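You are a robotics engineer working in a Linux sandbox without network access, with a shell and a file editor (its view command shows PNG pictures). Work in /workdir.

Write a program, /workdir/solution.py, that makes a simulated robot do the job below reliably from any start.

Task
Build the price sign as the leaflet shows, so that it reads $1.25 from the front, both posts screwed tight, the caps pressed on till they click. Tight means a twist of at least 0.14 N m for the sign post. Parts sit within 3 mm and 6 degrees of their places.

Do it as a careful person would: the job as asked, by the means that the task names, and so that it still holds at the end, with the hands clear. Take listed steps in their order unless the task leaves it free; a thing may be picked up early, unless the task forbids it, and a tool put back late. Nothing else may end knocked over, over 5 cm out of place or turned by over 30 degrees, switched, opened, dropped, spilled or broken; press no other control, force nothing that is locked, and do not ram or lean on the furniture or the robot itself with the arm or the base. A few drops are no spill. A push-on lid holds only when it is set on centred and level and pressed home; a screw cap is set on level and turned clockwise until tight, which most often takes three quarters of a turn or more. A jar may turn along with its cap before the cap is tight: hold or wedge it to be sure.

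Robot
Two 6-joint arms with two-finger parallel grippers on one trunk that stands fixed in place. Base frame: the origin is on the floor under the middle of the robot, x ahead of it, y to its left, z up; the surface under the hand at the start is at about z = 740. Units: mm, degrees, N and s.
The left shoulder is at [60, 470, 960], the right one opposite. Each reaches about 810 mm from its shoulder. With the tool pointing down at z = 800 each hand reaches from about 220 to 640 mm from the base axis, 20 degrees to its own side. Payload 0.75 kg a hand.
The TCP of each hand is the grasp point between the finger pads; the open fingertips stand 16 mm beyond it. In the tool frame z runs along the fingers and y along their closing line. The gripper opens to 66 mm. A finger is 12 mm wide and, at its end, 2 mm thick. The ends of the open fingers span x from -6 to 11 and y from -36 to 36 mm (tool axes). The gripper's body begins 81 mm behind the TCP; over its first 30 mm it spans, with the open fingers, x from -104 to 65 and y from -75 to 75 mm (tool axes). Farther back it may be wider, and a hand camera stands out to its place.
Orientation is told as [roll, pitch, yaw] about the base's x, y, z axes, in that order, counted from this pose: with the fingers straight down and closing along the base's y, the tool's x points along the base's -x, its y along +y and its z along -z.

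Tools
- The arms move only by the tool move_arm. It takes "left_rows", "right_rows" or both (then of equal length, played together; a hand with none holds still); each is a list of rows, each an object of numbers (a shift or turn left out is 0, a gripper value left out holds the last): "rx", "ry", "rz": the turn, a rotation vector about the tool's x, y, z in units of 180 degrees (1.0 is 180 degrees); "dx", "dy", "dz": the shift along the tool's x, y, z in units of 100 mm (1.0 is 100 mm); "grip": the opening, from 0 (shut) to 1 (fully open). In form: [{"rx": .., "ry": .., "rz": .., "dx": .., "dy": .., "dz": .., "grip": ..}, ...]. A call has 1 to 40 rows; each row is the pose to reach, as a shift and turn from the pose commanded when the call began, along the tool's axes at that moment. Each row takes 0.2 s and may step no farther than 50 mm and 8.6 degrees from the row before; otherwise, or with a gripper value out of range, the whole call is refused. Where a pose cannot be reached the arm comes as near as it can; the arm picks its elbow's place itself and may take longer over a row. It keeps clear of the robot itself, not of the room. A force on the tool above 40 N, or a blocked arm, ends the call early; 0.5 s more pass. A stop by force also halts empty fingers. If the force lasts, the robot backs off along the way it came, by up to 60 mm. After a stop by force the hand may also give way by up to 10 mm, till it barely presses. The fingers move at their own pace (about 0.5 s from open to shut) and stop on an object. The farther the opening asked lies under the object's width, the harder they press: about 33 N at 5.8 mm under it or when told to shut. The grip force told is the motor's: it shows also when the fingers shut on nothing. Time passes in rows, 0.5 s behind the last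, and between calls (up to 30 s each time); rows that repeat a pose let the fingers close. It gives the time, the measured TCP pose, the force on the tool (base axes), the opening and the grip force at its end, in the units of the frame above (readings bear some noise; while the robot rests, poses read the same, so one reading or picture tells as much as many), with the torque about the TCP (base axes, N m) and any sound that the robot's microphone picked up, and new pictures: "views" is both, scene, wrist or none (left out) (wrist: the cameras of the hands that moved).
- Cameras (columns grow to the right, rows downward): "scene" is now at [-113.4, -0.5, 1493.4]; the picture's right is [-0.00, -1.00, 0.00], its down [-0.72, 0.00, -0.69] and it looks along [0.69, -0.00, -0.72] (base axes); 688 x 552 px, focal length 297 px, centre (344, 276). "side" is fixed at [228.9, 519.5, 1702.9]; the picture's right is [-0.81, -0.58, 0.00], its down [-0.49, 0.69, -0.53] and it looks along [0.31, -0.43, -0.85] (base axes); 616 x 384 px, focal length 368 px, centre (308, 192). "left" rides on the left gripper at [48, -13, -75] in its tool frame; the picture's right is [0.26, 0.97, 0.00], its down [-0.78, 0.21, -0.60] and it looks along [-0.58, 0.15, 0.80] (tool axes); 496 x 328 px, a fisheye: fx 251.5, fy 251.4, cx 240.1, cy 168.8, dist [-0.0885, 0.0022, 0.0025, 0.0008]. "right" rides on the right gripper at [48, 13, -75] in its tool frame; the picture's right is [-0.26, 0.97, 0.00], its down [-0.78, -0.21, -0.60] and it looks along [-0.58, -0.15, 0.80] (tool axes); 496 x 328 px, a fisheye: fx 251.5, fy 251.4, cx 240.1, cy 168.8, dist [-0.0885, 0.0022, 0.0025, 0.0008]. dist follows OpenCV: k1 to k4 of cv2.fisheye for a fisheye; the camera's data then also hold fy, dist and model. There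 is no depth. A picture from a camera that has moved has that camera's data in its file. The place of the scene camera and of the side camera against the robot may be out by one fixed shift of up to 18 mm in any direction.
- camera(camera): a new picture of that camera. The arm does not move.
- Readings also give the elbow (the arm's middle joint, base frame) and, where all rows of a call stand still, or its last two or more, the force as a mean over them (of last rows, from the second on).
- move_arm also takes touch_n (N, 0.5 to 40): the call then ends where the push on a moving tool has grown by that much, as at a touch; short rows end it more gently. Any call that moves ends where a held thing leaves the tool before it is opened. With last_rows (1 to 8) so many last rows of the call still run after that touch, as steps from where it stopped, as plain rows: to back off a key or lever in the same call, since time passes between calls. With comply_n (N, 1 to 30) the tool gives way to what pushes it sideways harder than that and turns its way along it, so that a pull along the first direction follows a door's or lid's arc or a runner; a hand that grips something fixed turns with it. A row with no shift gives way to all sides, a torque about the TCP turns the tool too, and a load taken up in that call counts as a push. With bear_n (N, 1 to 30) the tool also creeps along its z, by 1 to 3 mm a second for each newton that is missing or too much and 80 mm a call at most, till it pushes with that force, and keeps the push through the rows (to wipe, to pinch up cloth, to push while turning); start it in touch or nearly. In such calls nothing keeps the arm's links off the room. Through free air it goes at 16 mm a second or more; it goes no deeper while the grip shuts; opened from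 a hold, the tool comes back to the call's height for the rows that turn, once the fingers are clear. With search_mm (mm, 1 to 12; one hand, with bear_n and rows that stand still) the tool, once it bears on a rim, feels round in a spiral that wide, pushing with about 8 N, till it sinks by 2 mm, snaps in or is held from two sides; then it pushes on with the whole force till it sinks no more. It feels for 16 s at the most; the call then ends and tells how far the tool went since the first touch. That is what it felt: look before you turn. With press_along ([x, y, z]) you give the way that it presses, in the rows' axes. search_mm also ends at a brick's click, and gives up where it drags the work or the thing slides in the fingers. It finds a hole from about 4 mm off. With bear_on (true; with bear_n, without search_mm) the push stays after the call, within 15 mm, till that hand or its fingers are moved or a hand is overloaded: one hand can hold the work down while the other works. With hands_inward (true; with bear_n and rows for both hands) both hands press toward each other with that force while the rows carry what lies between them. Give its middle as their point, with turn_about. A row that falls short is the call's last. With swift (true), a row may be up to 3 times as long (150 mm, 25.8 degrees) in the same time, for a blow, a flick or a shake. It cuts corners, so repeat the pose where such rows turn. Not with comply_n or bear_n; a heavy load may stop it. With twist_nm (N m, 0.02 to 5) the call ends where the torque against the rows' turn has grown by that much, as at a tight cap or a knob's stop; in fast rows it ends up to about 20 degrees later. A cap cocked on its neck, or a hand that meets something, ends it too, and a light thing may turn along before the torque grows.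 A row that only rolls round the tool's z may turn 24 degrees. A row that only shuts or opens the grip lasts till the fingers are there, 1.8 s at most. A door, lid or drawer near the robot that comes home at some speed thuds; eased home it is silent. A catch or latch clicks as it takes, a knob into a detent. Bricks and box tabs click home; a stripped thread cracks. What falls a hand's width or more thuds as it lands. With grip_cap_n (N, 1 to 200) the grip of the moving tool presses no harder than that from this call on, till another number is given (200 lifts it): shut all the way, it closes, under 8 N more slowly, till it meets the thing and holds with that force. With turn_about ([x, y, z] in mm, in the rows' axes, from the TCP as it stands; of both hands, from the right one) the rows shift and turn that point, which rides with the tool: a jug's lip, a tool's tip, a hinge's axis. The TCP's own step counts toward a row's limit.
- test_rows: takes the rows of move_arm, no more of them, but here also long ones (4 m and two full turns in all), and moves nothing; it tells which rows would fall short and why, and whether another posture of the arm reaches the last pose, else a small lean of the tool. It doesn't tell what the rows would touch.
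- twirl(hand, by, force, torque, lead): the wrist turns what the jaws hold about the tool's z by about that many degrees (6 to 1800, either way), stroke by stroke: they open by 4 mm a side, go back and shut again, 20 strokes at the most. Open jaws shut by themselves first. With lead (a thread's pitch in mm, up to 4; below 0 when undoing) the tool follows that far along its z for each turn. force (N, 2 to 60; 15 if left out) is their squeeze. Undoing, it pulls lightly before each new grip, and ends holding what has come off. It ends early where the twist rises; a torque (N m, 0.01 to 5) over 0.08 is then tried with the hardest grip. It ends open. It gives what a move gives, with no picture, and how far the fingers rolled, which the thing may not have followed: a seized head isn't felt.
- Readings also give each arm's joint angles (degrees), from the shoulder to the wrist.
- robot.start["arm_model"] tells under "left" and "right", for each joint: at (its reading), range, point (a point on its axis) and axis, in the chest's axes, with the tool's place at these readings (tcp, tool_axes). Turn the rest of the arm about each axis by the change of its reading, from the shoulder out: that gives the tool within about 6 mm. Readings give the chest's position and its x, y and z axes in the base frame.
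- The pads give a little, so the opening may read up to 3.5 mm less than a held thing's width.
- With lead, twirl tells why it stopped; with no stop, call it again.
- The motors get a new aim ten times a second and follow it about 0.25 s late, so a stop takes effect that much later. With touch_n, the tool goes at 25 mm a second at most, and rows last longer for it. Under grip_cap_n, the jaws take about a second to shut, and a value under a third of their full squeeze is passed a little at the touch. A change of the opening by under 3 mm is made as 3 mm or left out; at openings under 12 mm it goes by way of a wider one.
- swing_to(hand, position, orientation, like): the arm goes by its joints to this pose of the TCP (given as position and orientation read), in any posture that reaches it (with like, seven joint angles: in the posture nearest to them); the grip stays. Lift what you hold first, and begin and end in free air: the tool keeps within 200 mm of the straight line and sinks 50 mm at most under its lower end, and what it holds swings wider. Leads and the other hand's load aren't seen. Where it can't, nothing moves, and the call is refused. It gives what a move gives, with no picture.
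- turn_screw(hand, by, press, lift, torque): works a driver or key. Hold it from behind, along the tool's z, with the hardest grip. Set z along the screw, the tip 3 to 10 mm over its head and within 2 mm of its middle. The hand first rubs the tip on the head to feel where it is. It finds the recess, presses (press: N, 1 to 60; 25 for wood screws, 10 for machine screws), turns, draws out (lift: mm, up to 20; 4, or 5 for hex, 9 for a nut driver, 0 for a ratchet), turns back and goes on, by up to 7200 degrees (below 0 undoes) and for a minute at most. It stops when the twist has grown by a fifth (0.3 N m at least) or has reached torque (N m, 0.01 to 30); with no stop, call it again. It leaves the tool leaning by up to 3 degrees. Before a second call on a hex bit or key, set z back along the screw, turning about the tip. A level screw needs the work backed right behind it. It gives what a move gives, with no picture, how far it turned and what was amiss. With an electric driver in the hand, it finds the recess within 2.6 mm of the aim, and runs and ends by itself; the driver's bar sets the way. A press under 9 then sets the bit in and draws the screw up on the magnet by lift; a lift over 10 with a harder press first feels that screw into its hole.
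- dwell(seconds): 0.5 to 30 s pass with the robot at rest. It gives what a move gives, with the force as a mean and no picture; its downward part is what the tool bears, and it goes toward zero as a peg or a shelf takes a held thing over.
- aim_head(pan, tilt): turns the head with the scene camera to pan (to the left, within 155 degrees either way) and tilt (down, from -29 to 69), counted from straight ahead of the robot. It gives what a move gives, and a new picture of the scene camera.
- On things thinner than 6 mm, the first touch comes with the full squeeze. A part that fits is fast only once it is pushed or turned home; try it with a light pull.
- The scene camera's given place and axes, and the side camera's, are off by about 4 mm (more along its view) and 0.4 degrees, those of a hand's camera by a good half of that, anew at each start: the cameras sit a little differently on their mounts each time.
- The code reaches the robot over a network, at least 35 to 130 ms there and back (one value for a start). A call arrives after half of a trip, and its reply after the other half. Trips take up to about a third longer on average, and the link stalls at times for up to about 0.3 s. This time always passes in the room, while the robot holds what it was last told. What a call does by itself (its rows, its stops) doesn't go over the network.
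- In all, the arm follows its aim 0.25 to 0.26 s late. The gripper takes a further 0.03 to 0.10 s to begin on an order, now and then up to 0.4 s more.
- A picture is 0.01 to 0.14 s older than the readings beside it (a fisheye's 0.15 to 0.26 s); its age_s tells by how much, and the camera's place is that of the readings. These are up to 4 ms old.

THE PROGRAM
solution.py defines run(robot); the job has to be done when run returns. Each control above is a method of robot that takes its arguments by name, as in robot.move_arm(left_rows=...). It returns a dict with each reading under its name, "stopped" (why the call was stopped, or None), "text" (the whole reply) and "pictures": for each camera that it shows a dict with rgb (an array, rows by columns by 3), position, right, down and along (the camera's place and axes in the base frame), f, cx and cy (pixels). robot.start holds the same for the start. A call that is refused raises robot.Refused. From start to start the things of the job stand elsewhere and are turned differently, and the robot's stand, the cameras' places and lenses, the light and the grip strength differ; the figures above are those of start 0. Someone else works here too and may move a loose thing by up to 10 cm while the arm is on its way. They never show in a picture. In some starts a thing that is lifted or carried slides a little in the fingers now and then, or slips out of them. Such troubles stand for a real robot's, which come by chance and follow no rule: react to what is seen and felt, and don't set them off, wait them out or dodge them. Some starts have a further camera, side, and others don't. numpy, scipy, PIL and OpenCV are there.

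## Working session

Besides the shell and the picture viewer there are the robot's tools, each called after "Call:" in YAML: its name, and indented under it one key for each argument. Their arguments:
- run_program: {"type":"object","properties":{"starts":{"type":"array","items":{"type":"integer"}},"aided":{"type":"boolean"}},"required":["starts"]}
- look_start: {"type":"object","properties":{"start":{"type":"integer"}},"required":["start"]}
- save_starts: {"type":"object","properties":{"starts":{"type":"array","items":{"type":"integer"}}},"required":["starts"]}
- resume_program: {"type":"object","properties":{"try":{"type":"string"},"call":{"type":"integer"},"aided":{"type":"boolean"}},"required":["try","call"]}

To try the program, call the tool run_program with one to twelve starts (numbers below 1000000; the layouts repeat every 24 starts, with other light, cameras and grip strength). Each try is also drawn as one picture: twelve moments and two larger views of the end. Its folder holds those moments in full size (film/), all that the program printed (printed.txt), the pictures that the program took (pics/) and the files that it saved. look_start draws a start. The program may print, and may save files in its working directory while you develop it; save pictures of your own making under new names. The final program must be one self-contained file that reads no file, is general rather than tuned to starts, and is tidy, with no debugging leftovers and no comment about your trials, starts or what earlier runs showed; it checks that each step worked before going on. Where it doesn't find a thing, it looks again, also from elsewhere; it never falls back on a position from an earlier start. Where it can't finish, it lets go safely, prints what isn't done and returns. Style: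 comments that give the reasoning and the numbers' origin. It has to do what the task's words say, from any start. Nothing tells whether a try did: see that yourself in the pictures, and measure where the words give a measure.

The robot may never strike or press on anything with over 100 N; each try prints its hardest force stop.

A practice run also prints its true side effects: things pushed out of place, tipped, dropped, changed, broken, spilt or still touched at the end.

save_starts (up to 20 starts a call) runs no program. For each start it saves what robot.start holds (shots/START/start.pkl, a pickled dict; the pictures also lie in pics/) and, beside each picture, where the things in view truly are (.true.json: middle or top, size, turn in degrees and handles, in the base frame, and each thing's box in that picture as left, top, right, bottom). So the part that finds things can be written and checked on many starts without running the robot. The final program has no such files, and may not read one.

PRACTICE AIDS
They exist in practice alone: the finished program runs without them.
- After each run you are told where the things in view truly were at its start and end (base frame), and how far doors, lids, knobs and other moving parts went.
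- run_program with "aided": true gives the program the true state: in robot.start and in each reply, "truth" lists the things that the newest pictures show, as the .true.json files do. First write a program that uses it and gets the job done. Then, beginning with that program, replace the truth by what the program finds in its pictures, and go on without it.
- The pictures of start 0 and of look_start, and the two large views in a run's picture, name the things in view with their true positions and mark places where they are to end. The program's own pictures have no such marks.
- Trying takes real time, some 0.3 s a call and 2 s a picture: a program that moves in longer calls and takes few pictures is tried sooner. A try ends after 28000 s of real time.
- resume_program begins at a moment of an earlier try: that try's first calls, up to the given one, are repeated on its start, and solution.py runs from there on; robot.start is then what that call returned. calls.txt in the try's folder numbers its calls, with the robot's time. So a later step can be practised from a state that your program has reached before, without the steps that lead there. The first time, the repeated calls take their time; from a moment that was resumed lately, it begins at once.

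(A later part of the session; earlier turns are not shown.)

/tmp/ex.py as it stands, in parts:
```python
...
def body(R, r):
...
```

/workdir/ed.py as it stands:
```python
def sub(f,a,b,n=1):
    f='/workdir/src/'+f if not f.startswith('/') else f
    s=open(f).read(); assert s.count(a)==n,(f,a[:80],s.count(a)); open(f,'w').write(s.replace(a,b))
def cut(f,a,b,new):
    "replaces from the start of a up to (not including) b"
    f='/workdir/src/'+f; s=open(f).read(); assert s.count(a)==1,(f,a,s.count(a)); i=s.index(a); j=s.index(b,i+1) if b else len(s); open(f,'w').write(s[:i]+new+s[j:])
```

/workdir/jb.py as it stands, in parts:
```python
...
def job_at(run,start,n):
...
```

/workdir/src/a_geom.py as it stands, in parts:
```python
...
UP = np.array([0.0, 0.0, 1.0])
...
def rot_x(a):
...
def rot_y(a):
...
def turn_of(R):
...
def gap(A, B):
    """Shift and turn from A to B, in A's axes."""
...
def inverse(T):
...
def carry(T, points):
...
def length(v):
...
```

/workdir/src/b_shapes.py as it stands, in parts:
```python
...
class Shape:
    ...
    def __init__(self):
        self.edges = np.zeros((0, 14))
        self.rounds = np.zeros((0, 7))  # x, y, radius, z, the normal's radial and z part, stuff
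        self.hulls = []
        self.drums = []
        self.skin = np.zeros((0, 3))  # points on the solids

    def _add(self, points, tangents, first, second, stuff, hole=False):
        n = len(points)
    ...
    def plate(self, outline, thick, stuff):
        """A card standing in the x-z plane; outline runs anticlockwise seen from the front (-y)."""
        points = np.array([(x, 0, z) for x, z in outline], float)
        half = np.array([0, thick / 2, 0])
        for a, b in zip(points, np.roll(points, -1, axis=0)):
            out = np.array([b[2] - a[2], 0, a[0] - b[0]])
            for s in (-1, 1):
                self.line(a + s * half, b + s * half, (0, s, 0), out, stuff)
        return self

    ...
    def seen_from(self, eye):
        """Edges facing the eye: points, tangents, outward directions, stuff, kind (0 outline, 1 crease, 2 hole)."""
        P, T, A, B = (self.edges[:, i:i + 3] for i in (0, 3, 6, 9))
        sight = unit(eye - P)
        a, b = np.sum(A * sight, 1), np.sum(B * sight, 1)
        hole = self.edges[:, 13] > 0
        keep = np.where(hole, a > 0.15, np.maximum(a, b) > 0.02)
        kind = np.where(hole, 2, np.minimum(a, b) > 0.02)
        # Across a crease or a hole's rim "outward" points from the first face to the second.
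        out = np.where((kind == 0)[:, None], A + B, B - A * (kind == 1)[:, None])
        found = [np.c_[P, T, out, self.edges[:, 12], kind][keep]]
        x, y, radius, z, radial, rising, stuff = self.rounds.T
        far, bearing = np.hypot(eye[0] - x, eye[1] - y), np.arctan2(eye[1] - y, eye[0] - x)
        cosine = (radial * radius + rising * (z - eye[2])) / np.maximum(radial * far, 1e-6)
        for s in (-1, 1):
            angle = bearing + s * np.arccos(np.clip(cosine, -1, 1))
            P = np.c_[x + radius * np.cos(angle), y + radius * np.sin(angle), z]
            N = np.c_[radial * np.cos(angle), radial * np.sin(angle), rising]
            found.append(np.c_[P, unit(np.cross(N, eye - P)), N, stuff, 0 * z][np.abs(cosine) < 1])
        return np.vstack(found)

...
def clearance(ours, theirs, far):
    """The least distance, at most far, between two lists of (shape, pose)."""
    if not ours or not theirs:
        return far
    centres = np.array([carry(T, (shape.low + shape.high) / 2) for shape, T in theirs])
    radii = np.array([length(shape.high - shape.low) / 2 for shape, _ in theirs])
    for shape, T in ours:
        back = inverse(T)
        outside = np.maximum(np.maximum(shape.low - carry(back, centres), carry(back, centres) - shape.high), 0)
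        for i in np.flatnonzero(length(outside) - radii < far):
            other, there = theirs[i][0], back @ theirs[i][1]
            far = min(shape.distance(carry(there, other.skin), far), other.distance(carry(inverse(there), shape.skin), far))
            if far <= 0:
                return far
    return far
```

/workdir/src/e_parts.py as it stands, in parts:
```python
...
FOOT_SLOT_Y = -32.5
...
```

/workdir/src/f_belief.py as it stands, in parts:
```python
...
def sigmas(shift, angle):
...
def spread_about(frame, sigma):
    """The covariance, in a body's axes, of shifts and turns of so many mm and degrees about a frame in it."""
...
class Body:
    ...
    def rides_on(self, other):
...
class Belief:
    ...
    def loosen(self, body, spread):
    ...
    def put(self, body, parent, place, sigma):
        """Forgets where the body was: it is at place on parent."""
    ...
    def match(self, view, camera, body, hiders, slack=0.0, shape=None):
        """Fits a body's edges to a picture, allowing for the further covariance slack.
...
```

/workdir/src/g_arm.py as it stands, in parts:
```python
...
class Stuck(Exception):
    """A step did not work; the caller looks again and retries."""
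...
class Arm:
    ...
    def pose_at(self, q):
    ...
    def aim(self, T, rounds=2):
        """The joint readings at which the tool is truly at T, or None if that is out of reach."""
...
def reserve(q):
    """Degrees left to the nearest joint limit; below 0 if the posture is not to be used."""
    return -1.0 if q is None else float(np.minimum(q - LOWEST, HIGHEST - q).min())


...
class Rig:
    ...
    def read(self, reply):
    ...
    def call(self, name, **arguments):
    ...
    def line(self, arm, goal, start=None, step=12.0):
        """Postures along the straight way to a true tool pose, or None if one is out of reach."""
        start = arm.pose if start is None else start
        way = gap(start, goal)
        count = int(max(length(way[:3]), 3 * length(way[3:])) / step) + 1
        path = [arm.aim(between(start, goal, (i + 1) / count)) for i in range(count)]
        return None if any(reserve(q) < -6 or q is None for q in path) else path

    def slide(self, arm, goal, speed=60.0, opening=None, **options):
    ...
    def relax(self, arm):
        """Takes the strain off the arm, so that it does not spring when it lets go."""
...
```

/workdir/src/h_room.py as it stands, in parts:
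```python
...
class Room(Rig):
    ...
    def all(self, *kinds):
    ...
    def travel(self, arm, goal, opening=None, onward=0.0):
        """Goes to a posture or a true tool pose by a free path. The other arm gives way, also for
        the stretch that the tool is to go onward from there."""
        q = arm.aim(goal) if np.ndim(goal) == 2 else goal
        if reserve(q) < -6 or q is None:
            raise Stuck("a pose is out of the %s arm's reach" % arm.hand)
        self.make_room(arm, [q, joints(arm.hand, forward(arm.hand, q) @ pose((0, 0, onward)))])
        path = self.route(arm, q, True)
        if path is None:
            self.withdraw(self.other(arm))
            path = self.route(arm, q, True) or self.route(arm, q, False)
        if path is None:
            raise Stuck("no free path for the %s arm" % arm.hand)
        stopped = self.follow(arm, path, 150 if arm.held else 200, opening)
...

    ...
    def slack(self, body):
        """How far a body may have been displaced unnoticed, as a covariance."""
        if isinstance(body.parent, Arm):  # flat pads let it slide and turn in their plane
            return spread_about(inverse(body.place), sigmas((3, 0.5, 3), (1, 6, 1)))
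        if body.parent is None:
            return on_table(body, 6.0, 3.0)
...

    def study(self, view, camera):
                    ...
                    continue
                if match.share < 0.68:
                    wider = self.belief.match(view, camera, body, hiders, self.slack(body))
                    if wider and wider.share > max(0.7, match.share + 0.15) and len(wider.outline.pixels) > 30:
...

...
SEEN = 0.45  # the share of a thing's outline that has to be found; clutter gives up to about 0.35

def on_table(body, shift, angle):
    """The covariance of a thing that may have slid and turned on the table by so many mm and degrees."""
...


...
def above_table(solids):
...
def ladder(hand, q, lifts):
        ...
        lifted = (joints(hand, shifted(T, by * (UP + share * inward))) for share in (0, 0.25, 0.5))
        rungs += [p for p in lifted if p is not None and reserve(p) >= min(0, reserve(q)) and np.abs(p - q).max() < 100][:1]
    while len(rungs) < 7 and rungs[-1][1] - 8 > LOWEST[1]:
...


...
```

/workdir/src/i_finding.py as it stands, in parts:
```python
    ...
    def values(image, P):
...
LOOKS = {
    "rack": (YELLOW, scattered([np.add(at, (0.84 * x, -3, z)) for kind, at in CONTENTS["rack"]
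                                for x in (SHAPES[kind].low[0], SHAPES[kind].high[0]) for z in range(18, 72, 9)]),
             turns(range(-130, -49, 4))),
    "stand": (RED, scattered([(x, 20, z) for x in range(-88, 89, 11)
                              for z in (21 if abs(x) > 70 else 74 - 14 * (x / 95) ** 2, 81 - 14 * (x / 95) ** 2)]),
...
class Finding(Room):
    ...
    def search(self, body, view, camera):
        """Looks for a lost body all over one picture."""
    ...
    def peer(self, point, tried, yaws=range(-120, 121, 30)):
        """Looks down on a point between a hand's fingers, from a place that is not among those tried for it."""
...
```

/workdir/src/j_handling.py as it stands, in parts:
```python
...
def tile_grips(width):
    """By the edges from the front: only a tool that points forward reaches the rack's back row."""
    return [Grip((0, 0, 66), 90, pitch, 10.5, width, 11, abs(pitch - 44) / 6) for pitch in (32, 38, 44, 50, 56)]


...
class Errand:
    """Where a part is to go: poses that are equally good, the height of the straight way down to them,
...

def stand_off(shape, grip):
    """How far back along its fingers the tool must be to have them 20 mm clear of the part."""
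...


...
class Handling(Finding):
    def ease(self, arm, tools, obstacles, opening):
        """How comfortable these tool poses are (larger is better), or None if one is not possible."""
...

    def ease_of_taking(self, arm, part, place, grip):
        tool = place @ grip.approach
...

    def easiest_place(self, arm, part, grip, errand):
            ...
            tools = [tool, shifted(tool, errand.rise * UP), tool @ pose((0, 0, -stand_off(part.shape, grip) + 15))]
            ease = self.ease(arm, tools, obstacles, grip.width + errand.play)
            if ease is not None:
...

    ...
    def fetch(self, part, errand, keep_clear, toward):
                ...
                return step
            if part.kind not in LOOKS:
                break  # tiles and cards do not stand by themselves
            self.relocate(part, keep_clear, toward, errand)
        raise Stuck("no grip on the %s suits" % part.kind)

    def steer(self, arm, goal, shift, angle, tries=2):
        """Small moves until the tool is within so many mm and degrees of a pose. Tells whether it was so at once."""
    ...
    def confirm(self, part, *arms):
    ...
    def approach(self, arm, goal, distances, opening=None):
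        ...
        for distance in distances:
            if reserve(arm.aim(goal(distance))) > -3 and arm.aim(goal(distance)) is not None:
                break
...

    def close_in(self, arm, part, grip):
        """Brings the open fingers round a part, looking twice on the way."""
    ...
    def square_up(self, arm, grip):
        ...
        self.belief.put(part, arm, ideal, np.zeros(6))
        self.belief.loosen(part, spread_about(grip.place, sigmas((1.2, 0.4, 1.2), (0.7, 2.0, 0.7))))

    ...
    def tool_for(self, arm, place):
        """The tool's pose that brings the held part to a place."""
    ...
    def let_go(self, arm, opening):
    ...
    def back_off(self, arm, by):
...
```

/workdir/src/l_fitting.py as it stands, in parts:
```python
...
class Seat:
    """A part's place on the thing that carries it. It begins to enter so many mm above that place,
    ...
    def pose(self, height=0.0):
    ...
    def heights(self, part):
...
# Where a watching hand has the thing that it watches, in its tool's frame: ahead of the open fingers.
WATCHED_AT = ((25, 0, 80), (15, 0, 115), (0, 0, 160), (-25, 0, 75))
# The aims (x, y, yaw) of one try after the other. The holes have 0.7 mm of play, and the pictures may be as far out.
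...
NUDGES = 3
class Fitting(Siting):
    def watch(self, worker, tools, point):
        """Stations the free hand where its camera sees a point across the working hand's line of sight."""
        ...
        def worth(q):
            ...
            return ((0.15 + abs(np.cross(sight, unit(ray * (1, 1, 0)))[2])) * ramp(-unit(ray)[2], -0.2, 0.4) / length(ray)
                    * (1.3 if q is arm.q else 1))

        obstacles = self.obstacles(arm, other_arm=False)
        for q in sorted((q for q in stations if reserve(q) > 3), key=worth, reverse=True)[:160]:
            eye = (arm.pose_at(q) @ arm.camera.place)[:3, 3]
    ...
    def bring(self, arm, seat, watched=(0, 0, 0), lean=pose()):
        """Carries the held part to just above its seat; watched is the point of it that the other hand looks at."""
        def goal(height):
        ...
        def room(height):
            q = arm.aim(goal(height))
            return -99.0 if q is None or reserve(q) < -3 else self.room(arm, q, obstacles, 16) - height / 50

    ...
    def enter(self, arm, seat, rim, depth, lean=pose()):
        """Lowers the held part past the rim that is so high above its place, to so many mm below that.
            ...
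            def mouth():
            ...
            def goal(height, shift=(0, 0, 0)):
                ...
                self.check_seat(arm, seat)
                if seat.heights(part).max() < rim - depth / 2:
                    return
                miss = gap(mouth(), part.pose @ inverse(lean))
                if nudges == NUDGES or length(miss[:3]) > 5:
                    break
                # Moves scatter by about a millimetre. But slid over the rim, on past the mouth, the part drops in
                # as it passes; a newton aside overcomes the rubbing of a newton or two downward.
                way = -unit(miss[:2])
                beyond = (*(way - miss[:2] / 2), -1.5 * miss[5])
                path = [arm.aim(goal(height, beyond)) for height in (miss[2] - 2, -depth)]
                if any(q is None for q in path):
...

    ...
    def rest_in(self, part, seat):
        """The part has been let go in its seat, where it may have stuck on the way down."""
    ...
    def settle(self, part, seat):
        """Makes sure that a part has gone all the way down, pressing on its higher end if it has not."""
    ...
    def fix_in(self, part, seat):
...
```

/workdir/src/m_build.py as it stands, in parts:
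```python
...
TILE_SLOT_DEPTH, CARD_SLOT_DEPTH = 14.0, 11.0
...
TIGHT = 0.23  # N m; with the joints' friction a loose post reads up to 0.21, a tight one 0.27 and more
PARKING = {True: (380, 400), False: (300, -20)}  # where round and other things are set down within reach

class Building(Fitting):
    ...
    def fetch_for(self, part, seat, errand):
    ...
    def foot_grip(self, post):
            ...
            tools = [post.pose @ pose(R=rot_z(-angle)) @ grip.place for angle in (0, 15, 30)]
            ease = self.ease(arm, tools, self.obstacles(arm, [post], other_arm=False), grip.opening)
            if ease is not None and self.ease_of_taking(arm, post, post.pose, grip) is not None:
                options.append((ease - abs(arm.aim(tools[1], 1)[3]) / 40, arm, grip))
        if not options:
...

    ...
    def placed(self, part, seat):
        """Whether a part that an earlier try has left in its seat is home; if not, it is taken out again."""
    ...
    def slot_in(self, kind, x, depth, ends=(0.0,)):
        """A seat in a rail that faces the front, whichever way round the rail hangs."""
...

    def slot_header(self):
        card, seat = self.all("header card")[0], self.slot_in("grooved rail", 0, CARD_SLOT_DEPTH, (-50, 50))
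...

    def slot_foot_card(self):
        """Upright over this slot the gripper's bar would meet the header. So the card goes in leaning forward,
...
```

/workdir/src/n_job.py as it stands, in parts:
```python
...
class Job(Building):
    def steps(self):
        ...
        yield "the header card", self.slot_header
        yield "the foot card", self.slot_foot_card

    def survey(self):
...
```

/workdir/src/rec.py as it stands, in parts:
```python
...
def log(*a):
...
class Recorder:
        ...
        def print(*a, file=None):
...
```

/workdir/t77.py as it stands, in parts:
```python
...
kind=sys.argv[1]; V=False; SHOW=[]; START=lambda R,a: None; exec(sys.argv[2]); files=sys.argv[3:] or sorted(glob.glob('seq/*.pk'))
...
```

```bash
cd /workdir && cat > /tmp/e1.py <<'EOF'
from ed import sub, cut
sub('b_shapes.py','''        self.skin = np.zeros((0, 3))  # points on the solids
''','''        self.skin = np.zeros((0, 3))  # points on the solids
        self.grazing = 0.02  # the cosine at which a face must be seen for its edges to count
''')
sub('b_shapes.py','''keep = np.where(hole, a > 0.15, np.maximum(a, b) > 0.02)''','''keep = np.where(hole, a > 0.15, np.maximum(a, b) > self.grazing)''')
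sub('b_shapes.py','''        half = np.array([0, thick / 2, 0])
''','''        half = np.array([0, thick / 2, 0])
        self.grazing = 0.3  # seen at a flatter angle, its lettering passes for its edge
''')
EOF
python /tmp/e1.py; cat > /tmp/p2.py <<'EOF'
_sl=Room.slack
def slack(self,body):
    if isinstance(body.parent,Arm): return spread_about(inverse(body.place),sigmas((3,SY,3),(SR,6,SR)))
    return _sl(self,body)
Room.slack=slack
def START(R,arm):
    if PY is None: return
    part,grip=arm.held,arm.hold; seat=part.place@grip.place
    ideal=pose((seat[0,3],0,seat[2,3]),rot_y(turn_of(seat[:3,:3])[1]))@inverse(grip.place)
    R.belief.put(part,arm,ideal,np.zeros(6)); R.belief.loosen(part,spread_about(grip.place,sigmas((1.6,PY,1.6),(PR,2.8,PR))))
EOF
export OMP_NUM_THREADS=1; ls seq | head -20
(for k in "tile" "tile rail" ; do echo "== $k old"; python t77.py "$k" 'SY=0.5;SR=1;PY=0.4;PR=0.7;exec(open("/tmp/p2.py").read())' | tail -1; done > /tmp/o1.txt 2>&1 &
for k in "tile" "tile rail" ; do echo "== $k new"; python t77.py "$k" 'SY=0.1;SR=0.15;PY=0.2;PR=0.2;exec(open("/tmp/p2.py").read())' | tail -1; done > /tmp/o2.txt 2>&1; wait); cat /tmp/o1.txt /tmp/o2.txt
```

```text
20_60.pk
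20_61.pk
20_62.pk
20_63.pk
20_64.pk
20_65.pk
20_66.pk
20_67.pk
20_68.pk
20_69.pk
20_70.pk
20_71.pk
== tile old
rms [0.38 0.49 0.22] mean [-0.24 -0.3  -0.05]
== tile rail old
rms [0.59 0.47 0.92] mean [ 0.24  0.02 -0.67]
== tile new
rms [0.39 0.49 0.22] mean [-0.25 -0.3  -0.05]
== tile rail new
rms [0.62 0.5  0.94] mean [ 0.4   0.21 -0.76]
```

```bash
cd /workdir && python st.py 020 2>&1 | tail -40; cat st.py; cat src/rec.py
```

```text
post 13.8 24 retries: 60:2 62:1 65:1 71:1
tile rail 106. 12 retries: 
tile rail 74.0 12 retries: 65:1
tile 14.0 47 retries: 60:2 60:1 60:2 62:1 62:1 63:1 64:2 64:2 64:2 65:1 65:18 66:1 66:2 67:1 67:1 67:2 68:2 69:1 69:1 70:1 71:2 71:2
point tile 14.0 11 retries: 64:1 66:2 69:2 70:1 71:1
grooved rail 32.0 11 retries: 62:2
cap 10.0 22 retries: 60:2 61:2 61:1 62:1 63:2 64:2 64:1 67:1 68:1 68:1 69:1 70:1 71:1
header card 11.0 12 retries: 60:1 62:2 63:4 66:23 68:6 69:17
foot card 11.0 10 retries: 60:1 61:2 62:1 63:2 64:1 67:2 68:2 70:1 71:1
ding the parts 37/61; e within reach 90/376; the right post 152/168;  the left post 128/180; the right post 28/32;  the left post 26/29; the tile rail 108/137; l within reach 37/43; the tile '$' 55/64; the tile '1' 59/70; the tile '.' 52/60; the tile '2' 53/65; the tile '5' 49/197; e grooved rail 60/71; the right cap 63/84; the left cap 58/69; he header card 78/271; the foot card 67/304
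# st.py run: tries per entry, troubles, step times
import sys,re,glob,collections
import numpy as np
T=collections.defaultdict(list); dur=collections.defaultdict(list)
for d in sorted(glob.glob(f'runs/{int(sys.argv[1]):03d}_*')):
    s=d.split('start')[1]; cur=None; last=None
    for l in open(d+'/log.txt'):
        m=re.match(r' >enter #\d+ t=\S+ \w+ (.*) (\S+) \S+$',l)
        if m: cur=[s,0]; T[m[1]+' '+m[2][:4]].append(cur)
        if l.startswith('     check_hold'): cur[1]+=1
        m=re.match(r'== (.*) #\d+ t=(\S+)',l)
        if m:
            if last: dur[last[0]].append(float(m[2])-last[1])
            last=(m[1],float(m[2]))
for k,v in T.items(): print(k,len(v),'retries:',' '.join(f'{s}:{n//2}' for s,n in v if n!=2))
print('; '.join(f'{k[-14:]} {np.median(v):.0f}/{max(v):.0f}' for k,v in dur.items()))
# ---- development only ----
import pickle, zlib, time, traceback, os, base64, sys, io
np.set_printoptions(precision=2, suppress=True, linewidth=220)
LOG = open('log.txt', 'w')
def log(*a):
    print(*a, file=LOG); LOG.flush()
class TimeUp(Exception): pass
class Recorder:
    def __init__(s, robot, n=0, limit=1e9):
        s._r = robot; s.start = robot.start; s.Refused = robot.Refused; s.n = n; s.clock = 0; s.truth = {}; s.limit = limit
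        s.file = open('log.pk', 'wb'); s.keep('start', {}, robot.start)
    def keep(s, name, kw, r):
        r = dict(r)
        if r.get('pictures'): r['pictures'] = {k: dict(p, rgb=cv2.imencode('.png', np.asarray(p['rgb']), [cv2.IMWRITE_PNG_COMPRESSION, 1])[1]) for k, p in r['pictures'].items()}
        pickle.dump((name, kw, r, s.n), s.file); s.file.flush()
    def note(s, tag, data): pickle.dump(('note', tag, data, s.n), s.file)
    def __getattr__(s, name):
        f = getattr(s._r, name)
        def g(**kw):
            if s.clock > s.limit: raise TimeUp()
            s.n += 1
            try: r = f(**kw)
            except s.Refused as e: log(f'  #{s.n} REFUSED {name}', str(e)[:300]); s.n -= REFUSED_NOT_COUNTED; raise
            s.keep(name, kw, r); s.clock = r.get('clock', s.clock)
            if name == 'camera':
                for t in r.get('truth') or []: s.truth[t['name'], round(t['centre'][0] / 8), round(t['centre'][1] / 8)] = (s.n, t)
            opts = {k: v for k, v in kw.items() if not k.endswith('_rows') and k not in ('like', 'position', 'orientation', 'seconds', 'camera')}
            known = ('clock', 'left_', 'right_', 'chest', 'head pan', 'truth', 'left joints allow', 'right joints allow', 'taken', 'stops so far')
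            extra = ' / '.join(l for l in r['text'].split('\n') if not l.startswith(known))[:500]
            if r.get('stopped') or extra or (opts and name not in ('swing_to', 'aim_head')):
                h = kw.get('hand', 'left' if 'left_rows' in kw else 'right')
                log(f'  #{s.n} t={s.clock} {name} {h} {opts} -> p{r.get(h + "_position")} F{r.get(h + "_contact_force")} T{r.get(h + "_torque")} w{r.get(h + "_grip_width")} |', extra)
            return r
        return g
REFUSED_NOT_COUNTED = 0
def dev_draw(view, outlines, scale=2, gamma=0.7):
    im = (255 * (view.rgb[..., ::-1] / 255) ** gamma).astype(np.uint8)
    im = cv2.resize(im, None, fx=scale, fy=scale, interpolation=cv2.INTER_CUBIC)
    for o, good in outlines:
        if not len(o.pixels): continue
        ok = (o.weights * (np.abs(o.offsets) < 1.0)).max(1) > 0.15
        for p, g in zip(o.pixels, ok):
            cv2.circle(im, tuple(np.round(((p + .5) * scale - .5) * 16).astype(int)), 11, ((0, 255, 0) if g else (255, 0, 255)) if good else (255, 255, 0), -1, cv2.LINE_AA, 4)
    return im[::-1, ::-1] if view.dist is not None else im
def dev_state(job):
    return dict(arms={h: (a.q.copy(), a.opening, a.pose.copy(), a.camera.pose.copy()) for h, a in job.arms.items()},
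                bodies=[(b.kind, b.pose.copy(), b.lost, getattr(b.parent, 'hand', None) or (job.bodies.index(b.parent) if b.parent else None)) for b in job.bodies])
SHORT = {'tile rail': 'Trail', 'grooved rail': 'Grail', 'point tile': 'pt', 'header card': 'head', 'foot card': 'foot'}
def dev_pickle(job):
    ids = {id(v): ('g', k) for k, v in globals().items() if isinstance(v, type) and v.__module__ == Body.__module__}
    ids.update({id(v): ('s', k) for k, v in SHAPES.items()}); ids[id(job.robot)] = ('r', 0); ids[id(job.views)] = ('v', 0)
    class P(pickle.Pickler):
        def persistent_id(self, o): return ids.get(id(o))
    reply = job.reply; job.reply = {k: v for k, v in reply.items() if k != 'pictures'}
    f = io.BytesIO(); P(f).dump(job); job.reply = reply
    return f.getvalue()
def dev_dump(job, tag):
    os.makedirs('ck', exist_ok=True); r = job.robot
    open(f'ck/{r.n:04d}_{"".join(c if c.isalnum() else "_" for c in tag)}.pkl', 'wb').write(dev_pickle(job))
def dev_load(robot, blob):
    class U(pickle.Unpickler):
        def persistent_load(self, k): return globals()[k[1]] if k[0] == 'g' else SHAPES[k[1]] if k[0] == 's' else robot if k[0] == 'r' else []
    return U(io.BytesIO(blob)).load()
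def trace(cls, name, before=None, after=None):
    f = getattr(cls, name)
    def say(mark, self, g, *a, **k):
        try: log(f' {mark}{name} #{self.robot.n} t={self.robot.clock}', g(self, *a, **k))
        except Exception as e: log('trace failed', name, repr(e))
    def g(self, *a, **k):
        if before: say('>', self, before, *a, **k)
        out = f(self, *a, **k)
        if after: say('<', self, after, out, *a, **k)
        return out
    setattr(cls, name, g)
def truth_of(R, part, far=30):
    c = carry(part.pose, (part.shape.low + part.shape.high) / 2); key = part.kind.split()[-1]
    ts = [(n, t) for n, t in R.robot.truth.values() if length(np.array(t['centre']) - c) < far and t['name'].endswith(key)]
    if not ts: return f'est {c.round(1)}'
    n, t = max(ts, key=lambda x: (x[0], -length(np.array(x[1]['centre']) - c)))
    return f"est {c.round(1)} true@{n} {t['centre']} yaw {t['yaw']} tilt {t['tilt']}"
def f2(v): return '[' + ' '.join('%.2f' % x for x in np.ravel(v)) + ']'
def dev_patch():
    study0, picture0, enter0 = Room.study, Room.picture, Fitting.enter
    def study(self, view, camera):
        t = time.process_time(); r = self.robot; name = getattr(camera.parent, 'hand', 'scene'); n = getattr(view, 'n', r.n)
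        if KEEP_BELIEFS: r.note('before', (n, name, zlib.compress(dev_pickle(self), 1)))
        out = study0(self, view, camera)
        log(f'    look #{n} {name[0]}:', ', '.join(f'{SHORT.get(b.kind, b.kind)}{"*" * isinstance(b.parent, Arm)} {m.share:.2f}/{len(m.outline.pixels)} d{length(m.moved[:3]):.1f}' for b, m in out.items()))
        os.makedirs('dbg', exist_ok=True); cv2.imwrite(f'dbg/{n:04d}_{name}.jpg', dev_draw(view, [(m.outline, m.share >= SEEN) for m in out.values()]))
        r.note('look', (n, name, dev_state(self)))
        return out
    def picture(self, arm):
        v = picture0(self, arm); v.n = self.robot.n; return v
    def enter(self, arm, seat, rim, depth, *a, **k):
        SEAT[:] = [seat]; log(f' >enter #{self.robot.n} t={self.robot.clock}', arm.hand, arm.held.kind, rim, depth)
        try: return enter0(self, arm, seat, rim, depth, *a, **k)
        finally: SEAT.clear()
    Room.study, Room.picture, Fitting.enter = study, picture, enter
    def wrap_it(f, name):
        def g(self, a, *x, **k):
            out = f(self, a, *x, **k)
            if SEAT and a.held: log(f'     {"nudge" if k.get("push") is not None else "slide" if name == "follow" else name} #{self.robot.n}', f2(SEAT[0].miss(a.held)), 'sd', f2(np.sqrt(np.diag(self.belief.doubt(a.held, SEAT[0].parent)))[:3]) if name == 'check_hold' else '', 'F', self.reply[a.hand + '_contact_force'], 'w', a.opening)
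            return out
        return g
    for name, cls in (('follow', Rig), ('check_hold', Handling)): setattr(cls, name, wrap_it(getattr(cls, name), name))
    trace(Siting, 'pull', lambda R, b, st, sp: (int(sp[0, 0]), st[0], st[-1], len(st)), lambda R, o, b, st, sp: (o, state_of(b.pose)))
    trace(Finding, 'search', None, lambda R, o, b, v, c: (b.kind, o, truth_of(R, b) if o else ''))
    trace(Finding, 'peer', lambda R, p, *a: p)
    trace(Finding, 'read_tiles', None, lambda R, o, r: {k: (t.place[0, 3].round(), t.place[1, 3].round()) for k, t in o.items()})
    trace(Handling, 'take', lambda R, a, p, g: (a.hand, p.kind, g.point, g.yaw, g.pitch, truth_of(R, p)), lambda R, o, a, p, g: (a.opening, f2(gap(pose(), p.place @ g.place))))
    trace(Handling, 'set_down', lambda R, a, g, p: (a.hand, a.held.kind, state_of(p)))
    trace(Handling, 'clasp', None, lambda R, o, a, g, w: (w, a.opening, R.reply[a.hand + '_grasp_force']))
    trace(Building, 'roll', None, lambda R, o, a, to, **k: (round(to), a.q[5].round(1), o, a.pose[:3, 3], a.opening))
    trace(Building, 'foot_grip', None, lambda R, o, p: (o[0].hand, o[1].yaw, o[1].pitch, truth_of(R, p), dict((k.kind, round(v)) for k, v in R.turned.items() if k is p)))
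    trace(Fitting, 'watch', None, lambda R, o, w, t, p: (R.other(w).pose[:3, 3] - p, R.other(w).pose[:3, 2]))
    trace(Fitting, 'is_home', None, lambda R, o, p, s: (p.kind, o, f2(s.miss(p)), truth_of(R, p)))
    trace(Fitting, 'press', lambda R, a, f: (a.hand, f, a.pose[:3, 3], R.reply[a.hand + '_contact_force']), lambda R, o, a, f: (o, a.pose[:3, 3]))
    trace(Fitting, 'press_on', lambda R, p, x, f: (p.kind, x, f))
    trace(Rig, 'relax', lambda R, a: (a.hand, a.q, 'F', R.reply[a.hand + '_contact_force'], 'T', R.reply[a.hand + '_torque'], 'w', a.opening))
    trace(Rig, 'anchor', lambda R, a: (a.hand, a.q), lambda R, o, a: a.q)
    trace(Job, 'get_clear', lambda R: [(b.kind, b.pose[:3, 3].round()) for b in R.bodies if b.lost])
SEAT, KEEP_BELIEFS, RESUME = [], True, None
def dev_main(limit=1400, tries=3, skip=(), last=None):
    def run(robot):
        global TRIES, print
        TRIES = tries; dev_patch(); r = Recorder(robot, RESUME[0] if RESUME else 0, limit); report = []; say = print
        def print(*a, file=None):
            if file: return say(*a, file=file)
            e = sys.exc_info()[1]; where = ' '.join(f.name for f in traceback.extract_tb(e.__traceback__)[1:] if f.name != 'g') if e else ''
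            log(f'!! #{r.n} t={r.clock}', *a, '@', where); report.append(' '.join(map(str, a))[:90])
        try:
            R = dev_load(r, RESUME[1]) if RESUME else Job(r)
            for i, (name, step) in enumerate(R.steps()):
                if i < getattr(R, 'dev_step', 0) or any(s in name for s in skip): continue
                R.dev_step = i; dev_dump(R, name); log(f'== {name} #{r.n} t={r.clock} cpu={time.process_time():.0f}')
                if not R.attempt(name, step):
                    report.append('FAILED ' + name); log('FAILED', name)
                    if i < 4 or any(a.held for a in R.arms.values()): break
                if last and last in name: break
            log(f'== finish #{r.n} t={r.clock}'); R.finish()
            for b in R.bodies: log('   end', b.kind, f2(gap(R.base.pose, b.pose)), truth_of(R, b))
        except Exception as e: log(traceback.format_exc()); report.append('EXC ' + repr(e)[:100])
        say(f't={r.clock}', '; '.join(report))
    return run
```

```bash
cd /workdir && cat > /tmp/e2.py <<'EOF'
from ed import sub, cut
# reserve of an unreachable pose
sub('g_arm.py','''    return -1.0 if q is None else float''','''    return -99.0 if q is None else float''')
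sub('g_arm.py','''any(reserve(q) < -6 or q is None for q in path)''','''any(reserve(q) < -6 for q in path)''')
sub('h_room.py','''        if reserve(q) < -6 or q is None:''','''        if reserve(q) < -6:''')
sub('h_room.py','''[p for p in lifted if p is not None and reserve(p) >= min(0, reserve(q))''','''[p for p in lifted if reserve(p) >= min(0, reserve(q))''')
sub('j_handling.py','''            if reserve(arm.aim(goal(distance))) > -3 and arm.aim(goal(distance)) is not None:''','''            if reserve(arm.aim(goal(distance))) > -3:''')
sub('l_fitting.py','''-99.0 if q is None or reserve(q) < -3 else''','''-99.0 if reserve(q) < -5 else''')
sub('b_shapes.py','''            if far <= 0:
                return far''','''            if far < -5:
                return far''')
# cards lie flush with the pads
sub('h_room.py','''        if isinstance(body.parent, Arm):  # flat pads let it slide and turn in their plane
            return spread_about(inverse(body.place), sigmas((3, 0.5, 3), (1, 6, 1)))
''','''        if isinstance(body.parent, Arm):  # flat pads let it slide and turn in their plane
            return spread_about(inverse(body.place), sigmas((3, 0.5, 3), (1, 6, 1)) * flushness(body) ** 1.5)
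''')
sub('h_room.py','''def on_table(body, shift, angle):''','''def flushness(body):
    """A card lies flush with the pads, so it is better known out of their plane than a thick part is."""
    return np.where(sigmas((0, 1, 0), (1, 0, 1)) * body.kind.endswith("card"), 0.33, 1.0)


def on_table(body, shift, angle):''')
sub('j_handling.py','''sigmas((1.2, 0.4, 1.2), (0.7, 2.0, 0.7))))''','''sigmas((1.2, 0.4, 1.2), (0.7, 2.0, 0.7)) * flushness(part)))''')
# no wide search for a thing whose fitted parts are where they belong
sub('h_room.py','''                if match.share < 0.68:
''','''                # A thing has not moved if what is fitted to it is in place; a wider search could only go wrong.
                vouched = any(other.play is not None and other.rides_on(body) and found.share > 0.7
                              for other, found in matches.items())
                if match.share < 0.68 and not vouched:
''')
# watcher
sub('l_fitting.py','''(0, 0, 160), (-25, 0, 75))''','''(0, 0, 160), (0, 0, 210), (-25, 0, 75))''')
sub('l_fitting.py','''(1.3 if q is arm.q else 1))''','''(1.1 if q is arm.q else 1))''')
sub('l_fitting.py','''key=worth, reverse=True)[:160]:''','''key=worth, reverse=True):''')
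# grips
sub('j_handling.py','''for pitch in (32, 38, 44, 50, 56)]''','''for pitch in range(26, 57, 6)]''')
cut('j_handling.py','    def ease(self','    def ease_of_taking','''    def ease(self, arm, tools, obstacles, opening, part):
        """How comfortable these tool poses are (larger is better), or None if one is not possible.
        A part that cannot be set down in a better place may use up the margins, at a price."""
        least_reserve, least_room = (0, 1.0) if stands(part) else (-5, -1.5)
        postures = []
        for T in tools:
            postures.append(arm.aim(T, 1))
            if reserve(postures[-1]) < least_reserve or np.abs(postures[-1] - postures[0]).max() > 70:
                return None
        room, spare = 16.0, min(20, *map(reserve, postures))
        for q, T in zip(postures, tools):
            solids = arm.solids(q, opening, T)
            if above_table(solids[:2]) < 1.2 or above_table(solids[2:]) < 10:
                return None
            # The fingers' place is known best, so they may come closest.
            room = min(room, clearance(solids[2:], obstacles, room + 4) - 4, clearance(solids[:2], obstacles, room))
            if room < least_room:
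                return None
        return room / 5 + spare / 6 + 3 * min(room - 1, 0) + min(spare, 0) - 3 * (room < 1 or spare < 0)

''')
sub('j_handling.py','''other_arm=False), grip.opening)

    def easiest''','''other_arm=False), grip.opening, part)

    def easiest''')
sub('j_handling.py','''obstacles, grip.width + errand.play)''','''obstacles, grip.width + errand.play, part)''')
sub('m_build.py','''other_arm=False), grip.opening)''','''other_arm=False), grip.opening, post)''')
sub('j_handling.py','''def stand_off(shape, grip):''','''def stands(part):
    """Whether it can stand on the table by itself, as tiles and cards cannot."""
    return not part.kind.endswith(("tile", "card"))


def stand_off(shape, grip):''')
sub('j_handling.py','''            if part.kind not in LOOKS:
                break  # tiles and cards do not stand by themselves
''','''            if not stands(part):
                break
''')
EOF
python /tmp/e2.py; cat jb.py; grep -n "enter\|watch" runs/020_start61/log.txt | tail -8; for s in 60 63 66 68; do grep -n "header card\|== the foot" runs/020_start$s/log.txt | grep -v "look\|end" | head -5 | cut -c1-200; done
```

```text
# helper: load the Job as it was before the study of picture n
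from dev import *; exec(source()); import io
def job_at(run,start,n):
    for name,kw,r,k in stream(f'/workdir/runs/{run:03d}_start{start}'):
        if name=='note' and kw=='before' and r[0]>=n:
            class U(pickle.Unpickler):
                def persistent_load(self,k): return globals()[k[1]] if k[0]=='g' else SHAPES[k[1]] if k[0]=='s' else None if k[0]=='r' else []
            return U(io.BytesIO(zlib.decompress(r[2]))).load()
386: <watch #617 t=967.5 (array([ -34.23, -139.26,   71.95]), array([ 0.24,  0.85, -0.47]))
389: >enter #621 t=971.7 left cap 10.0 4
426: <watch #672 t=1033.9 (array([-97.36, -96.23,  74.56]), array([ 0.63,  0.63, -0.47]))
429: >enter #676 t=1037.5 left cap 10.0 4
457: <watch #723 t=1102.9 (array([  34.59, -117.84,  101.47]), array([-0.19,  0.74, -0.65]))
460: >enter #727 t=1106.9 left header card 11.0 6
480: <watch #757 t=1176.0 (array([ -67.98, -498.5 ,  287.77]), array([-0.02, -0.01, -1.  ]))
483: >enter #761 t=1179.8 left foot card 11.0 3.5
483:== the header card #788 t=1163.6 cpu=160
484: >take #788 t=1163.6 ('left', 'header card', array([ 0.,  0., 71.]), 0, 30, 'est [670.5 315.7 785.7] true@788 [660.0, 320.0, 786.0] yaw -90.0 tilt 0')
486:!! #791 t=1170.3 the header card: a straight move is out of reach @ slot_header fetch_for fetch take close_in slide
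490: >take #794 t=1171.8 ('left', 'header card', array([ 0.,  0., 71.]), 0, 30, 'est [671.4 315.7 785.2] true@794 [660.0, 320.0, 786.0] yaw -90.0 tilt 0')
493: <clasp #806 t=1186.6 ('header card', 3.1, 33.2)
451:== the header card #732 t=1148.5 cpu=214
452: >take #732 t=1148.5 ('left', 'header card', array([-25.,   0.,  71.]), 180, -30, 'est [659.5 317.5 785.4] true@732 [660.0, 320.0, 786.0] yaw -90.0 tilt 0')
455: <clasp #744 t=1167.8 ('header card', 3.1, 33.1)
461: >enter #755 t=1221.2 left header card 11.0 6
502: <is_home #799 t=1265.5 ('header card', np.True_, '[-0.59 -0.05 0.65 -4.17 -0.13 -0.12]', 'est [355.4 112.9 921.8] true@799 [359.0, 116.0, 921.0] yaw -19.0 tilt 5')
539:== the header card #894 t=1357.7 cpu=249
540: >take #894 t=1357.7 ('left', 'header card', array([ 0.,  0., 71.]), 0, 30, 'est [663.9 325.9 784.7] true@894 [660.0, 320.0, 786.0] yaw -90.0 tilt 0')
543: <clasp #904 t=1374.5 ('header card', 3.0, 33.2)
549: >enter #912 t=1388.3 left header card 11.0 6
744:!! #1106 t=1592.3 the header card: the header card does not go in @ slot_header enter enter
444:== the header card #662 t=1032.2 cpu=210
445: >take #662 t=1032.2 ('left', 'header card', array([-25.,   0.,  71.]), 180, -30, 'est [661.6 322.  785.7] true@662 [660.0, 320.0, 786.0] yaw -90.0 tilt 0')
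448: <clasp #674 t=1051.4 ('header card', 3.0, 32.4)
454: >enter #685 t=1104.4 left header card 11.0 6
510: <is_home #744 t=1160.1 ('header card', np.True_, '[0.23 -0.16 0.02 -0.02 0.16 -0.03]', 'est [345.5 101.8 921.7] true@744 [346.0, 100.0, 921.0] yaw -19.0 tilt 1')
```

```bash
cd /workdir && cat > /tmp/e3.py <<'EOF'
from ed import sub, cut
sub('h_room.py','''* flushness(body) ** 1.5)''','''* flushness(body))''')
sub('h_room.py','''body.kind.endswith("card"), 0.33, 1.0)''','''body.kind.endswith("card"), 0.25, 1.0)''')
sub('l_fitting.py','''                if seat.heights(part).max() < rim - depth / 2:
                    return
                miss = gap(mouth(), part.pose @ inverse(lean))
                if nudges == NUDGES or length(miss[:3]) > 5:
                    break
''','''                miss = gap(mouth(), part.pose @ inverse(lean))
                if seat.heights(part).max() < rim - depth / 2 and length(miss[:2]) < 3.5:
                    return
                if nudges == NUDGES or length(miss[:3]) > 5:
                    break
                if part.kind.endswith("tile") and miss[2] < -0.6:
                    miss[1] = 0  # its low corner is in: a push against the slot's wall would only jam it
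''')
cut('m_build.py','    def slot_header(self):','    def slot_foot_card','''    def header_seat(self):
        return self.slot_in("grooved rail", 0, CARD_SLOT_DEPTH, (-50, 50))

    def slot_header(self):
        card, seat = self.all("header card")[0], self.header_seat()
        if self.placed(card, seat):
            return
        arm, grip = self.fetch_for(card, seat, Errand([seat.pose(3)], 25))
        self.bring(arm, seat, (50 * np.sign(grip.place[0, 0]), 0, 0))
        self.enter(arm, seat, seat.entry, 6)
        self.slide(arm, self.tool_for(arm, seat.pose(0)), 25, free=False)
        self.relax(arm)
        hold = inverse(card.place)
        self.let_go(arm, CAGE)
        self.steady(arm, card, seat, hold)
        self.settle(card, seat)

    def steady(self, arm, card, seat, hold):
        """The header can lean by 6 degrees in its slots, but within 3 it rights itself. The fingers keep it
        within that till it is at rest."""
        self.rest_in(card, seat)
        self.steer(arm, seat.pose() @ hold, 1.0, 1.0)
        self.grip(arm, CAGE)
        self.call("dwell", seconds=1.0)
        self.grip(arm, 24)
        self.back_off(arm, 40)

    def right_header(self):
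        card, seat = self.all("header card")[0], self.header_seat()
        for tries in range(4):
            self.belief.loosen(card, spread_about(pose(UP * CARD_SLOT_DEPTH / 2), sigmas(0.1, (3.0, 0.1, 0.1))))
            if self.peer(carry(card.pose, (0, 0, 40)), []).get(card, 0.0) < SEEN:
                self.confirm(card, *self.arms.values())
            if abs(seat.miss(card)[3]) < 2.8:
                return self.fix_in(card, seat)
            takings = self.takings(card, card.pose, Errand([], 0), 3)
            if not takings or tries == 3:
                raise Stuck("the header card leans")
            _, arm, grip = takings[0]
            self.close_in(arm, card, grip)
            self.steady(arm, card, seat, grip.place)

''')
sub('m_build.py','''PARKING = {''','''CAGE = 8.0  # an opening that leaves a card 2 mm on either side
PARKING = {''')
sub('n_job.py','''        yield "the foot card", self.slot_foot_card
''','''        yield "setting the header upright", self.right_header
        yield "the foot card", self.slot_foot_card
        yield "a last look at the header", self.right_header
''')
EOF
python /tmp/e3.py; export OMP_NUM_THREADS=1; (python t77.py "header card" 'pass' > /tmp/o1.txt 2>&1 & python t77.py "foot card" 'pass' > /tmp/o2.txt 2>&1; wait); cut -c1-160 /tmp/o1.txt /tmp/o2.txt; for s in 60 62 64 65 67 70 71; do grep "end foot\|end header" runs/020_start$s/log.txt | cut -c1-200; done
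```

```text
20_60 809 3 mean [-0.34 -1.4   0.7 ] sd [0.28 0.56 0.2 ] hand [1.25 0.18 2.35 0.03 1.22 0.16] 0 30
20_61 721 2 mean [-0.75 -1.03  0.91] sd [0.39 0.04 0.33] hand [-5.24 0.17 -1.00 -0.45 0.85 0.29] 0 30
20_62 676 4 mean [-0.93 -0.55  0.58] sd [0.33 0.24 0.21] hand [1.07 0.10 -0.78 -0.53 0.18 0.09] 0 30
20_63 747 7 mean [1.57 0.46 0.7 ] sd [0.48 0.39 0.37] hand [-7.67 0.03 4.91 0.45 -4.52 0.39] 180 -30
20_64 821 2 mean [ 0.24  0.49 -0.09] sd [0.5  0.41 0.14] hand [3.35 -0.16 2.77 -0.03 0.49 0.27] 180 -30
20_66 907 7 mean [ 0.12 -0.47  0.35] sd [0.22 0.69 0.27] hand [1.99 -0.04 4.91 -0.47 3.92 0.27] 0 30
20_66 1112 2 mean [-0.48 -1.11  0.18] sd [0.15 0.13 0.12] hand [-1.83 0.11 6.51 -0.50 25.67 0.50] 0 30
20_67 774 2 mean [-0.06  0.32  0.43] sd [0.05 0.48 0.04] hand [0.28 0.11 -1.64 0.26 -0.01 -0.00] 0 30
20_68 677 7 mean [0.63 0.92 0.79] sd [0.32 0.22 0.25] hand [0.64 0.17 -0.42 0.30 -2.20 0.34] 180 -30
20_69 709 7 mean [ 0.31 -0.17  0.29] sd [0.28 0.39 0.39] hand [-0.17 -0.26 -2.02 -0.51 2.90 0.42] 0 30
20_70 709 2 mean [ 0.78 -0.66  0.52] sd [0.14 0.4  0.07] hand [2.18 0.07 1.68 -0.26 -0.63 0.11] 0 30
20_71 693 2 mean [-0.7 -1.1  0.7] sd [0.17 0.25 0.  ] hand [1.23 0.18 -0.77 1.26 -0.05 -0.48] 0 15
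rms [0.7  0.81 0.57] mean [ 0.03 -0.36  0.5 ]
20_60 849 3 mean [-1.88 -0.24  0.66] sd [0.22 0.2  0.26] hand [0.14 0.20 2.58 0.09 -2.89 0.46] 0 0
20_61 755 4 mean [-1.84 -0.09  0.73] sd [0.62 0.77 1.02] hand [0.05 0.37 10.35 0.08 -5.29 0.78] 0 0
20_62 722 3 mean [ 0.85  0.54 -0.08] sd [0.44 0.83 0.13] hand [0.22 0.23 4.14 1.15 0.52 0.02] 180 0
20_63 814 4 mean [1.29 0.11 0.57] sd [0.57 1.2  1.09] hand [-1.01 0.22 7.07 0.82 -3.08 0.33] 180 0
20_64 860 3 mean [0.98 0.33 0.65] sd [0.51 0.66 0.5 ] hand [3.00 0.00 -3.44 -1.03 -0.85 -0.27] 0 0
20_66 1151 2 mean [-1.11 -0.67  1.64] sd [0.   0.13 0.6 ] hand [-1.28 0.02 -1.07 0.07 -2.63 0.23] 0 0
20_67 809 5 mean [1.21 0.11 0.52] sd [0.3  0.41 0.13] hand [-0.29 0.03 1.06 -0.84 -0.97 -0.02] 0 0
20_68 756 4 mean [-0.42 -0.98  1.9 ] sd [0.21 0.13 0.31] hand [0.02 0.07 -0.15 0.02 -2.26 0.27] 0 0
20_70 744 3 mean [-1.55 -1.04  2.09] sd [0.38 0.48 0.49] hand [-1.94 0.26 3.08 0.04 -4.11 0.56] 0 0
20_71 730 3 mean [ 1.   -0.02  0.49] sd [0.26 0.38 0.18] hand [-0.28 0.06 -0.22 -0.50 -0.58 -0.14] 0 0
rms [1.29 0.55 1.14] mean [-0.15 -0.19  0.92]
   end header card [0.15 7.55 140.56 0.28 0.07 -0.11] est [355.3 122.6 920.8] true@874 [346.0, 129.0, 921.0] yaw -22.0 tilt 1
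   end foot card [-0.00 -32.50 4.00 0.00 0.00 0.00] est [341.1  86.1 766.1] true@874 [331.0, 93.0, 767.0] yaw -22.0 tilt 0
   end header card [-0.72 7.46 139.83 3.70 -0.10 0.13] est [349.1 109.3 920.4] true@749 [343.0, 112.0, 921.0] yaw -11.0 tilt 5
   end foot card [0.00 -32.50 4.00 0.00 0.00 0.00] est [342.5  72.8 766.5] true@749 [335.0, 76.0, 767.0] yaw -11.0 tilt 0
   end header card [0.13 8.67 140.17 -5.67 0.38 -0.15] est [350.7 130.4 920.2] true@886 [345.0, 135.0, 921.0] yaw -27.0 tilt 6
   end foot card [0.00 -32.50 4.00 0.00 0.00 0.00] est [331.1  90.5 766. ] true@886 [325.0, 95.0, 767.0] yaw -27.0 tilt 0
   end header card [185.78 311.61 3.15 0.28 0.03 -61.29] est [657.3 321.2 786. ] true@650 [660.0, 320.0, 786.0] yaw -90.0 tilt 0
   end foot card [147.41 290.68 2.73 0.40 -1.06 -62.03] est [613.5 321.7 767.5] true@650 [616.0, 320.0, 767.0] yaw -90.0 tilt 0
   end header card [0.80 7.96 140.26 5.45 0.16 -0.02] est [362.5 129.2 920.8] true@844 [364.0, 129.0, 921.0] yaw -23.0 tilt 6
   end foot card [0.00 -32.50 4.00 0.00 0.00 0.00] est [348.2  96.3 766.6] true@844 [350.0, 96.0, 767.0] yaw -23.0 tilt 0
   end header card [-0.13 7.85 140.86 -0.57 0.02 0.05] est [350.5 119.4 921. ] true@768 [351.0, 129.0, 921.0] yaw -20.0 tilt 1
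   end foot card [-0.00 -32.50 4.00 0.00 0.00 0.00] est [336.9  81.7 766. ] true@768 [336.0, 91.0, 767.0] yaw -20.0 tilt 0
   end header card [0.22 7.60 140.26 1.17 0.11 -0.03] est [353.4 125.  920.7] true@757 [352.0, 127.0, 921.0] yaw -30.0 tilt 2
   end foot card [0.00 -32.50 4.00 0.00 0.00 0.00] est [334.5  92.  766.1] true@757 [332.0, 95.0, 767.0] yaw -30.0 tilt 0
```

```bash
cd /workdir && cat > t78.py <<'EOF'
# which watcher station is chosen for the cards
exec(open('jb.py').read()); import re,time
for start in map(int,sys.argv[1:]):
  L=open(f'runs/020_start{start}/log.txt').read().split('\n')
  for kind in ('header card','foot card'):
    i=next((i for i,l in enumerate(L) if l.startswith(' >enter') and kind in l),None)
    if i is None: continue
    j=max(k for k in range(i) if L[k].startswith(' <watch')); n=int(re.search(r'#(\d+)',L[j])[1])
    R=job_at(20,start,n); w=next(a for a in R.arms.values() if a.held); o=R.other(w)
    if kind=='foot card': seat=Seat(R.base,(0,FOOT_SLOT_Y,4),11); lean=pose(R=rot_x(18.5)); watched=(0,0,0)
    else: seat=R.header_seat(); lean=pose(); watched=(50*np.sign(w.hold.place[0,0]),0,0)
    goal=lambda h: R.tool_for(w,seat.pose(seat.entry)@lean@pose(UP*h))
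    got=[]; R.follow=lambda arm,path,*a,**k: got.append(path[-1]); R.make_room=lambda *a: got.append(None)
    t=time.time(); p=carry(seat.pose(seat.entry),watched)
    R.watch(w,[goal(10),goal(-min(seat.entry,15)*(lean[2,2]>0.99))],p)
    q=got[0] if got else o.q
    print(start,kind,'none' if q is None else ('stay' if not got else 'move', carry(inverse(seat.pose(seat.entry)),(o.pose_at(q)@o.camera.place)[:3,3]).round()),'own',carry(inverse(seat.pose(seat.entry)),(goal(0)@w.camera.place)[:3,3]).round(),'%.1fs'%(time.time()-t))
EOF
export OMP_NUM_THREADS=1; (python t78.py 60 61 62 63 64 > /tmp/o1.txt 2>&1 & python t78.py 66 67 68 69 70 71 > /tmp/o2.txt 2>&1; wait); cat /tmp/o1.txt /tmp/o2.txt
```

```text
60 header card ('move', array([  17., -194.,  112.])) own [-85. -15. 125.] 0.2s
60 foot card ('move', array([ 204., -173.,   90.])) own [-47. -54. 120.] 0.5s
61 header card ('stay', array([  45., -188.,  112.])) own [-84. -14. 117.] 0.2s
61 foot card ('move', array([ 181., -204.,   91.])) own [-47. -55. 118.] 0.5s
62 header card ('stay', array([  30., -191.,  113.])) own [-81. -12. 120.] 0.2s
62 foot card ('move', array([ 107., -247.,   94.])) own [ 45. -29. 124.] 9.9s
63 header card ('stay', array([-313., -119.,   74.])) own [-39.   8. 172.] 195.0s
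63 foot card ('move', array([ 146., -235.,   90.])) own [ 50. -28. 126.] 31.5s
64 header card ('stay', array([  68., -130.,   82.])) own [-34.   8. 170.] 0.1s
64 foot card ('stay', array([ 182., -137.,   66.])) own [-47. -50. 112.] 0.3s
66 header card ('move', array([  37., -192.,  114.])) own [-79.  -8. 128.] 0.3s
66 foot card ('move', array([ 177., -210.,   90.])) own [-43. -50. 115.] 0.4s
67 header card ('move', array([  23., -199.,  117.])) own [-85. -14. 120.] 0.2s
67 foot card ('stay', array([ 179., -145.,   71.])) own [-49. -54. 118.] 0.2s
68 header card ('stay', array([-310., -121.,   71.])) own [-38.   8. 166.] 225.2s
68 foot card ('move', array([ 199., -188.,   91.])) own [-45. -50. 114.] 7.8s
69 header card ('move', array([  -1., -205.,  118.])) own [-108.  -12.  119.] 0.2s
70 header card ('stay', array([ 107., -146.,  111.])) own [-81. -11. 120.] 5.2s
70 foot card ('move', array([ 207., -181.,   92.])) own [-44. -51. 118.] 0.3s
71 header card ('stay', array([ 102., -172.,   72.])) own [-65. -13. 135.] 0.1s
71 foot card ('stay', array([ 191., -126.,   69.])) own [-47. -50. 112.] 0.2s
```

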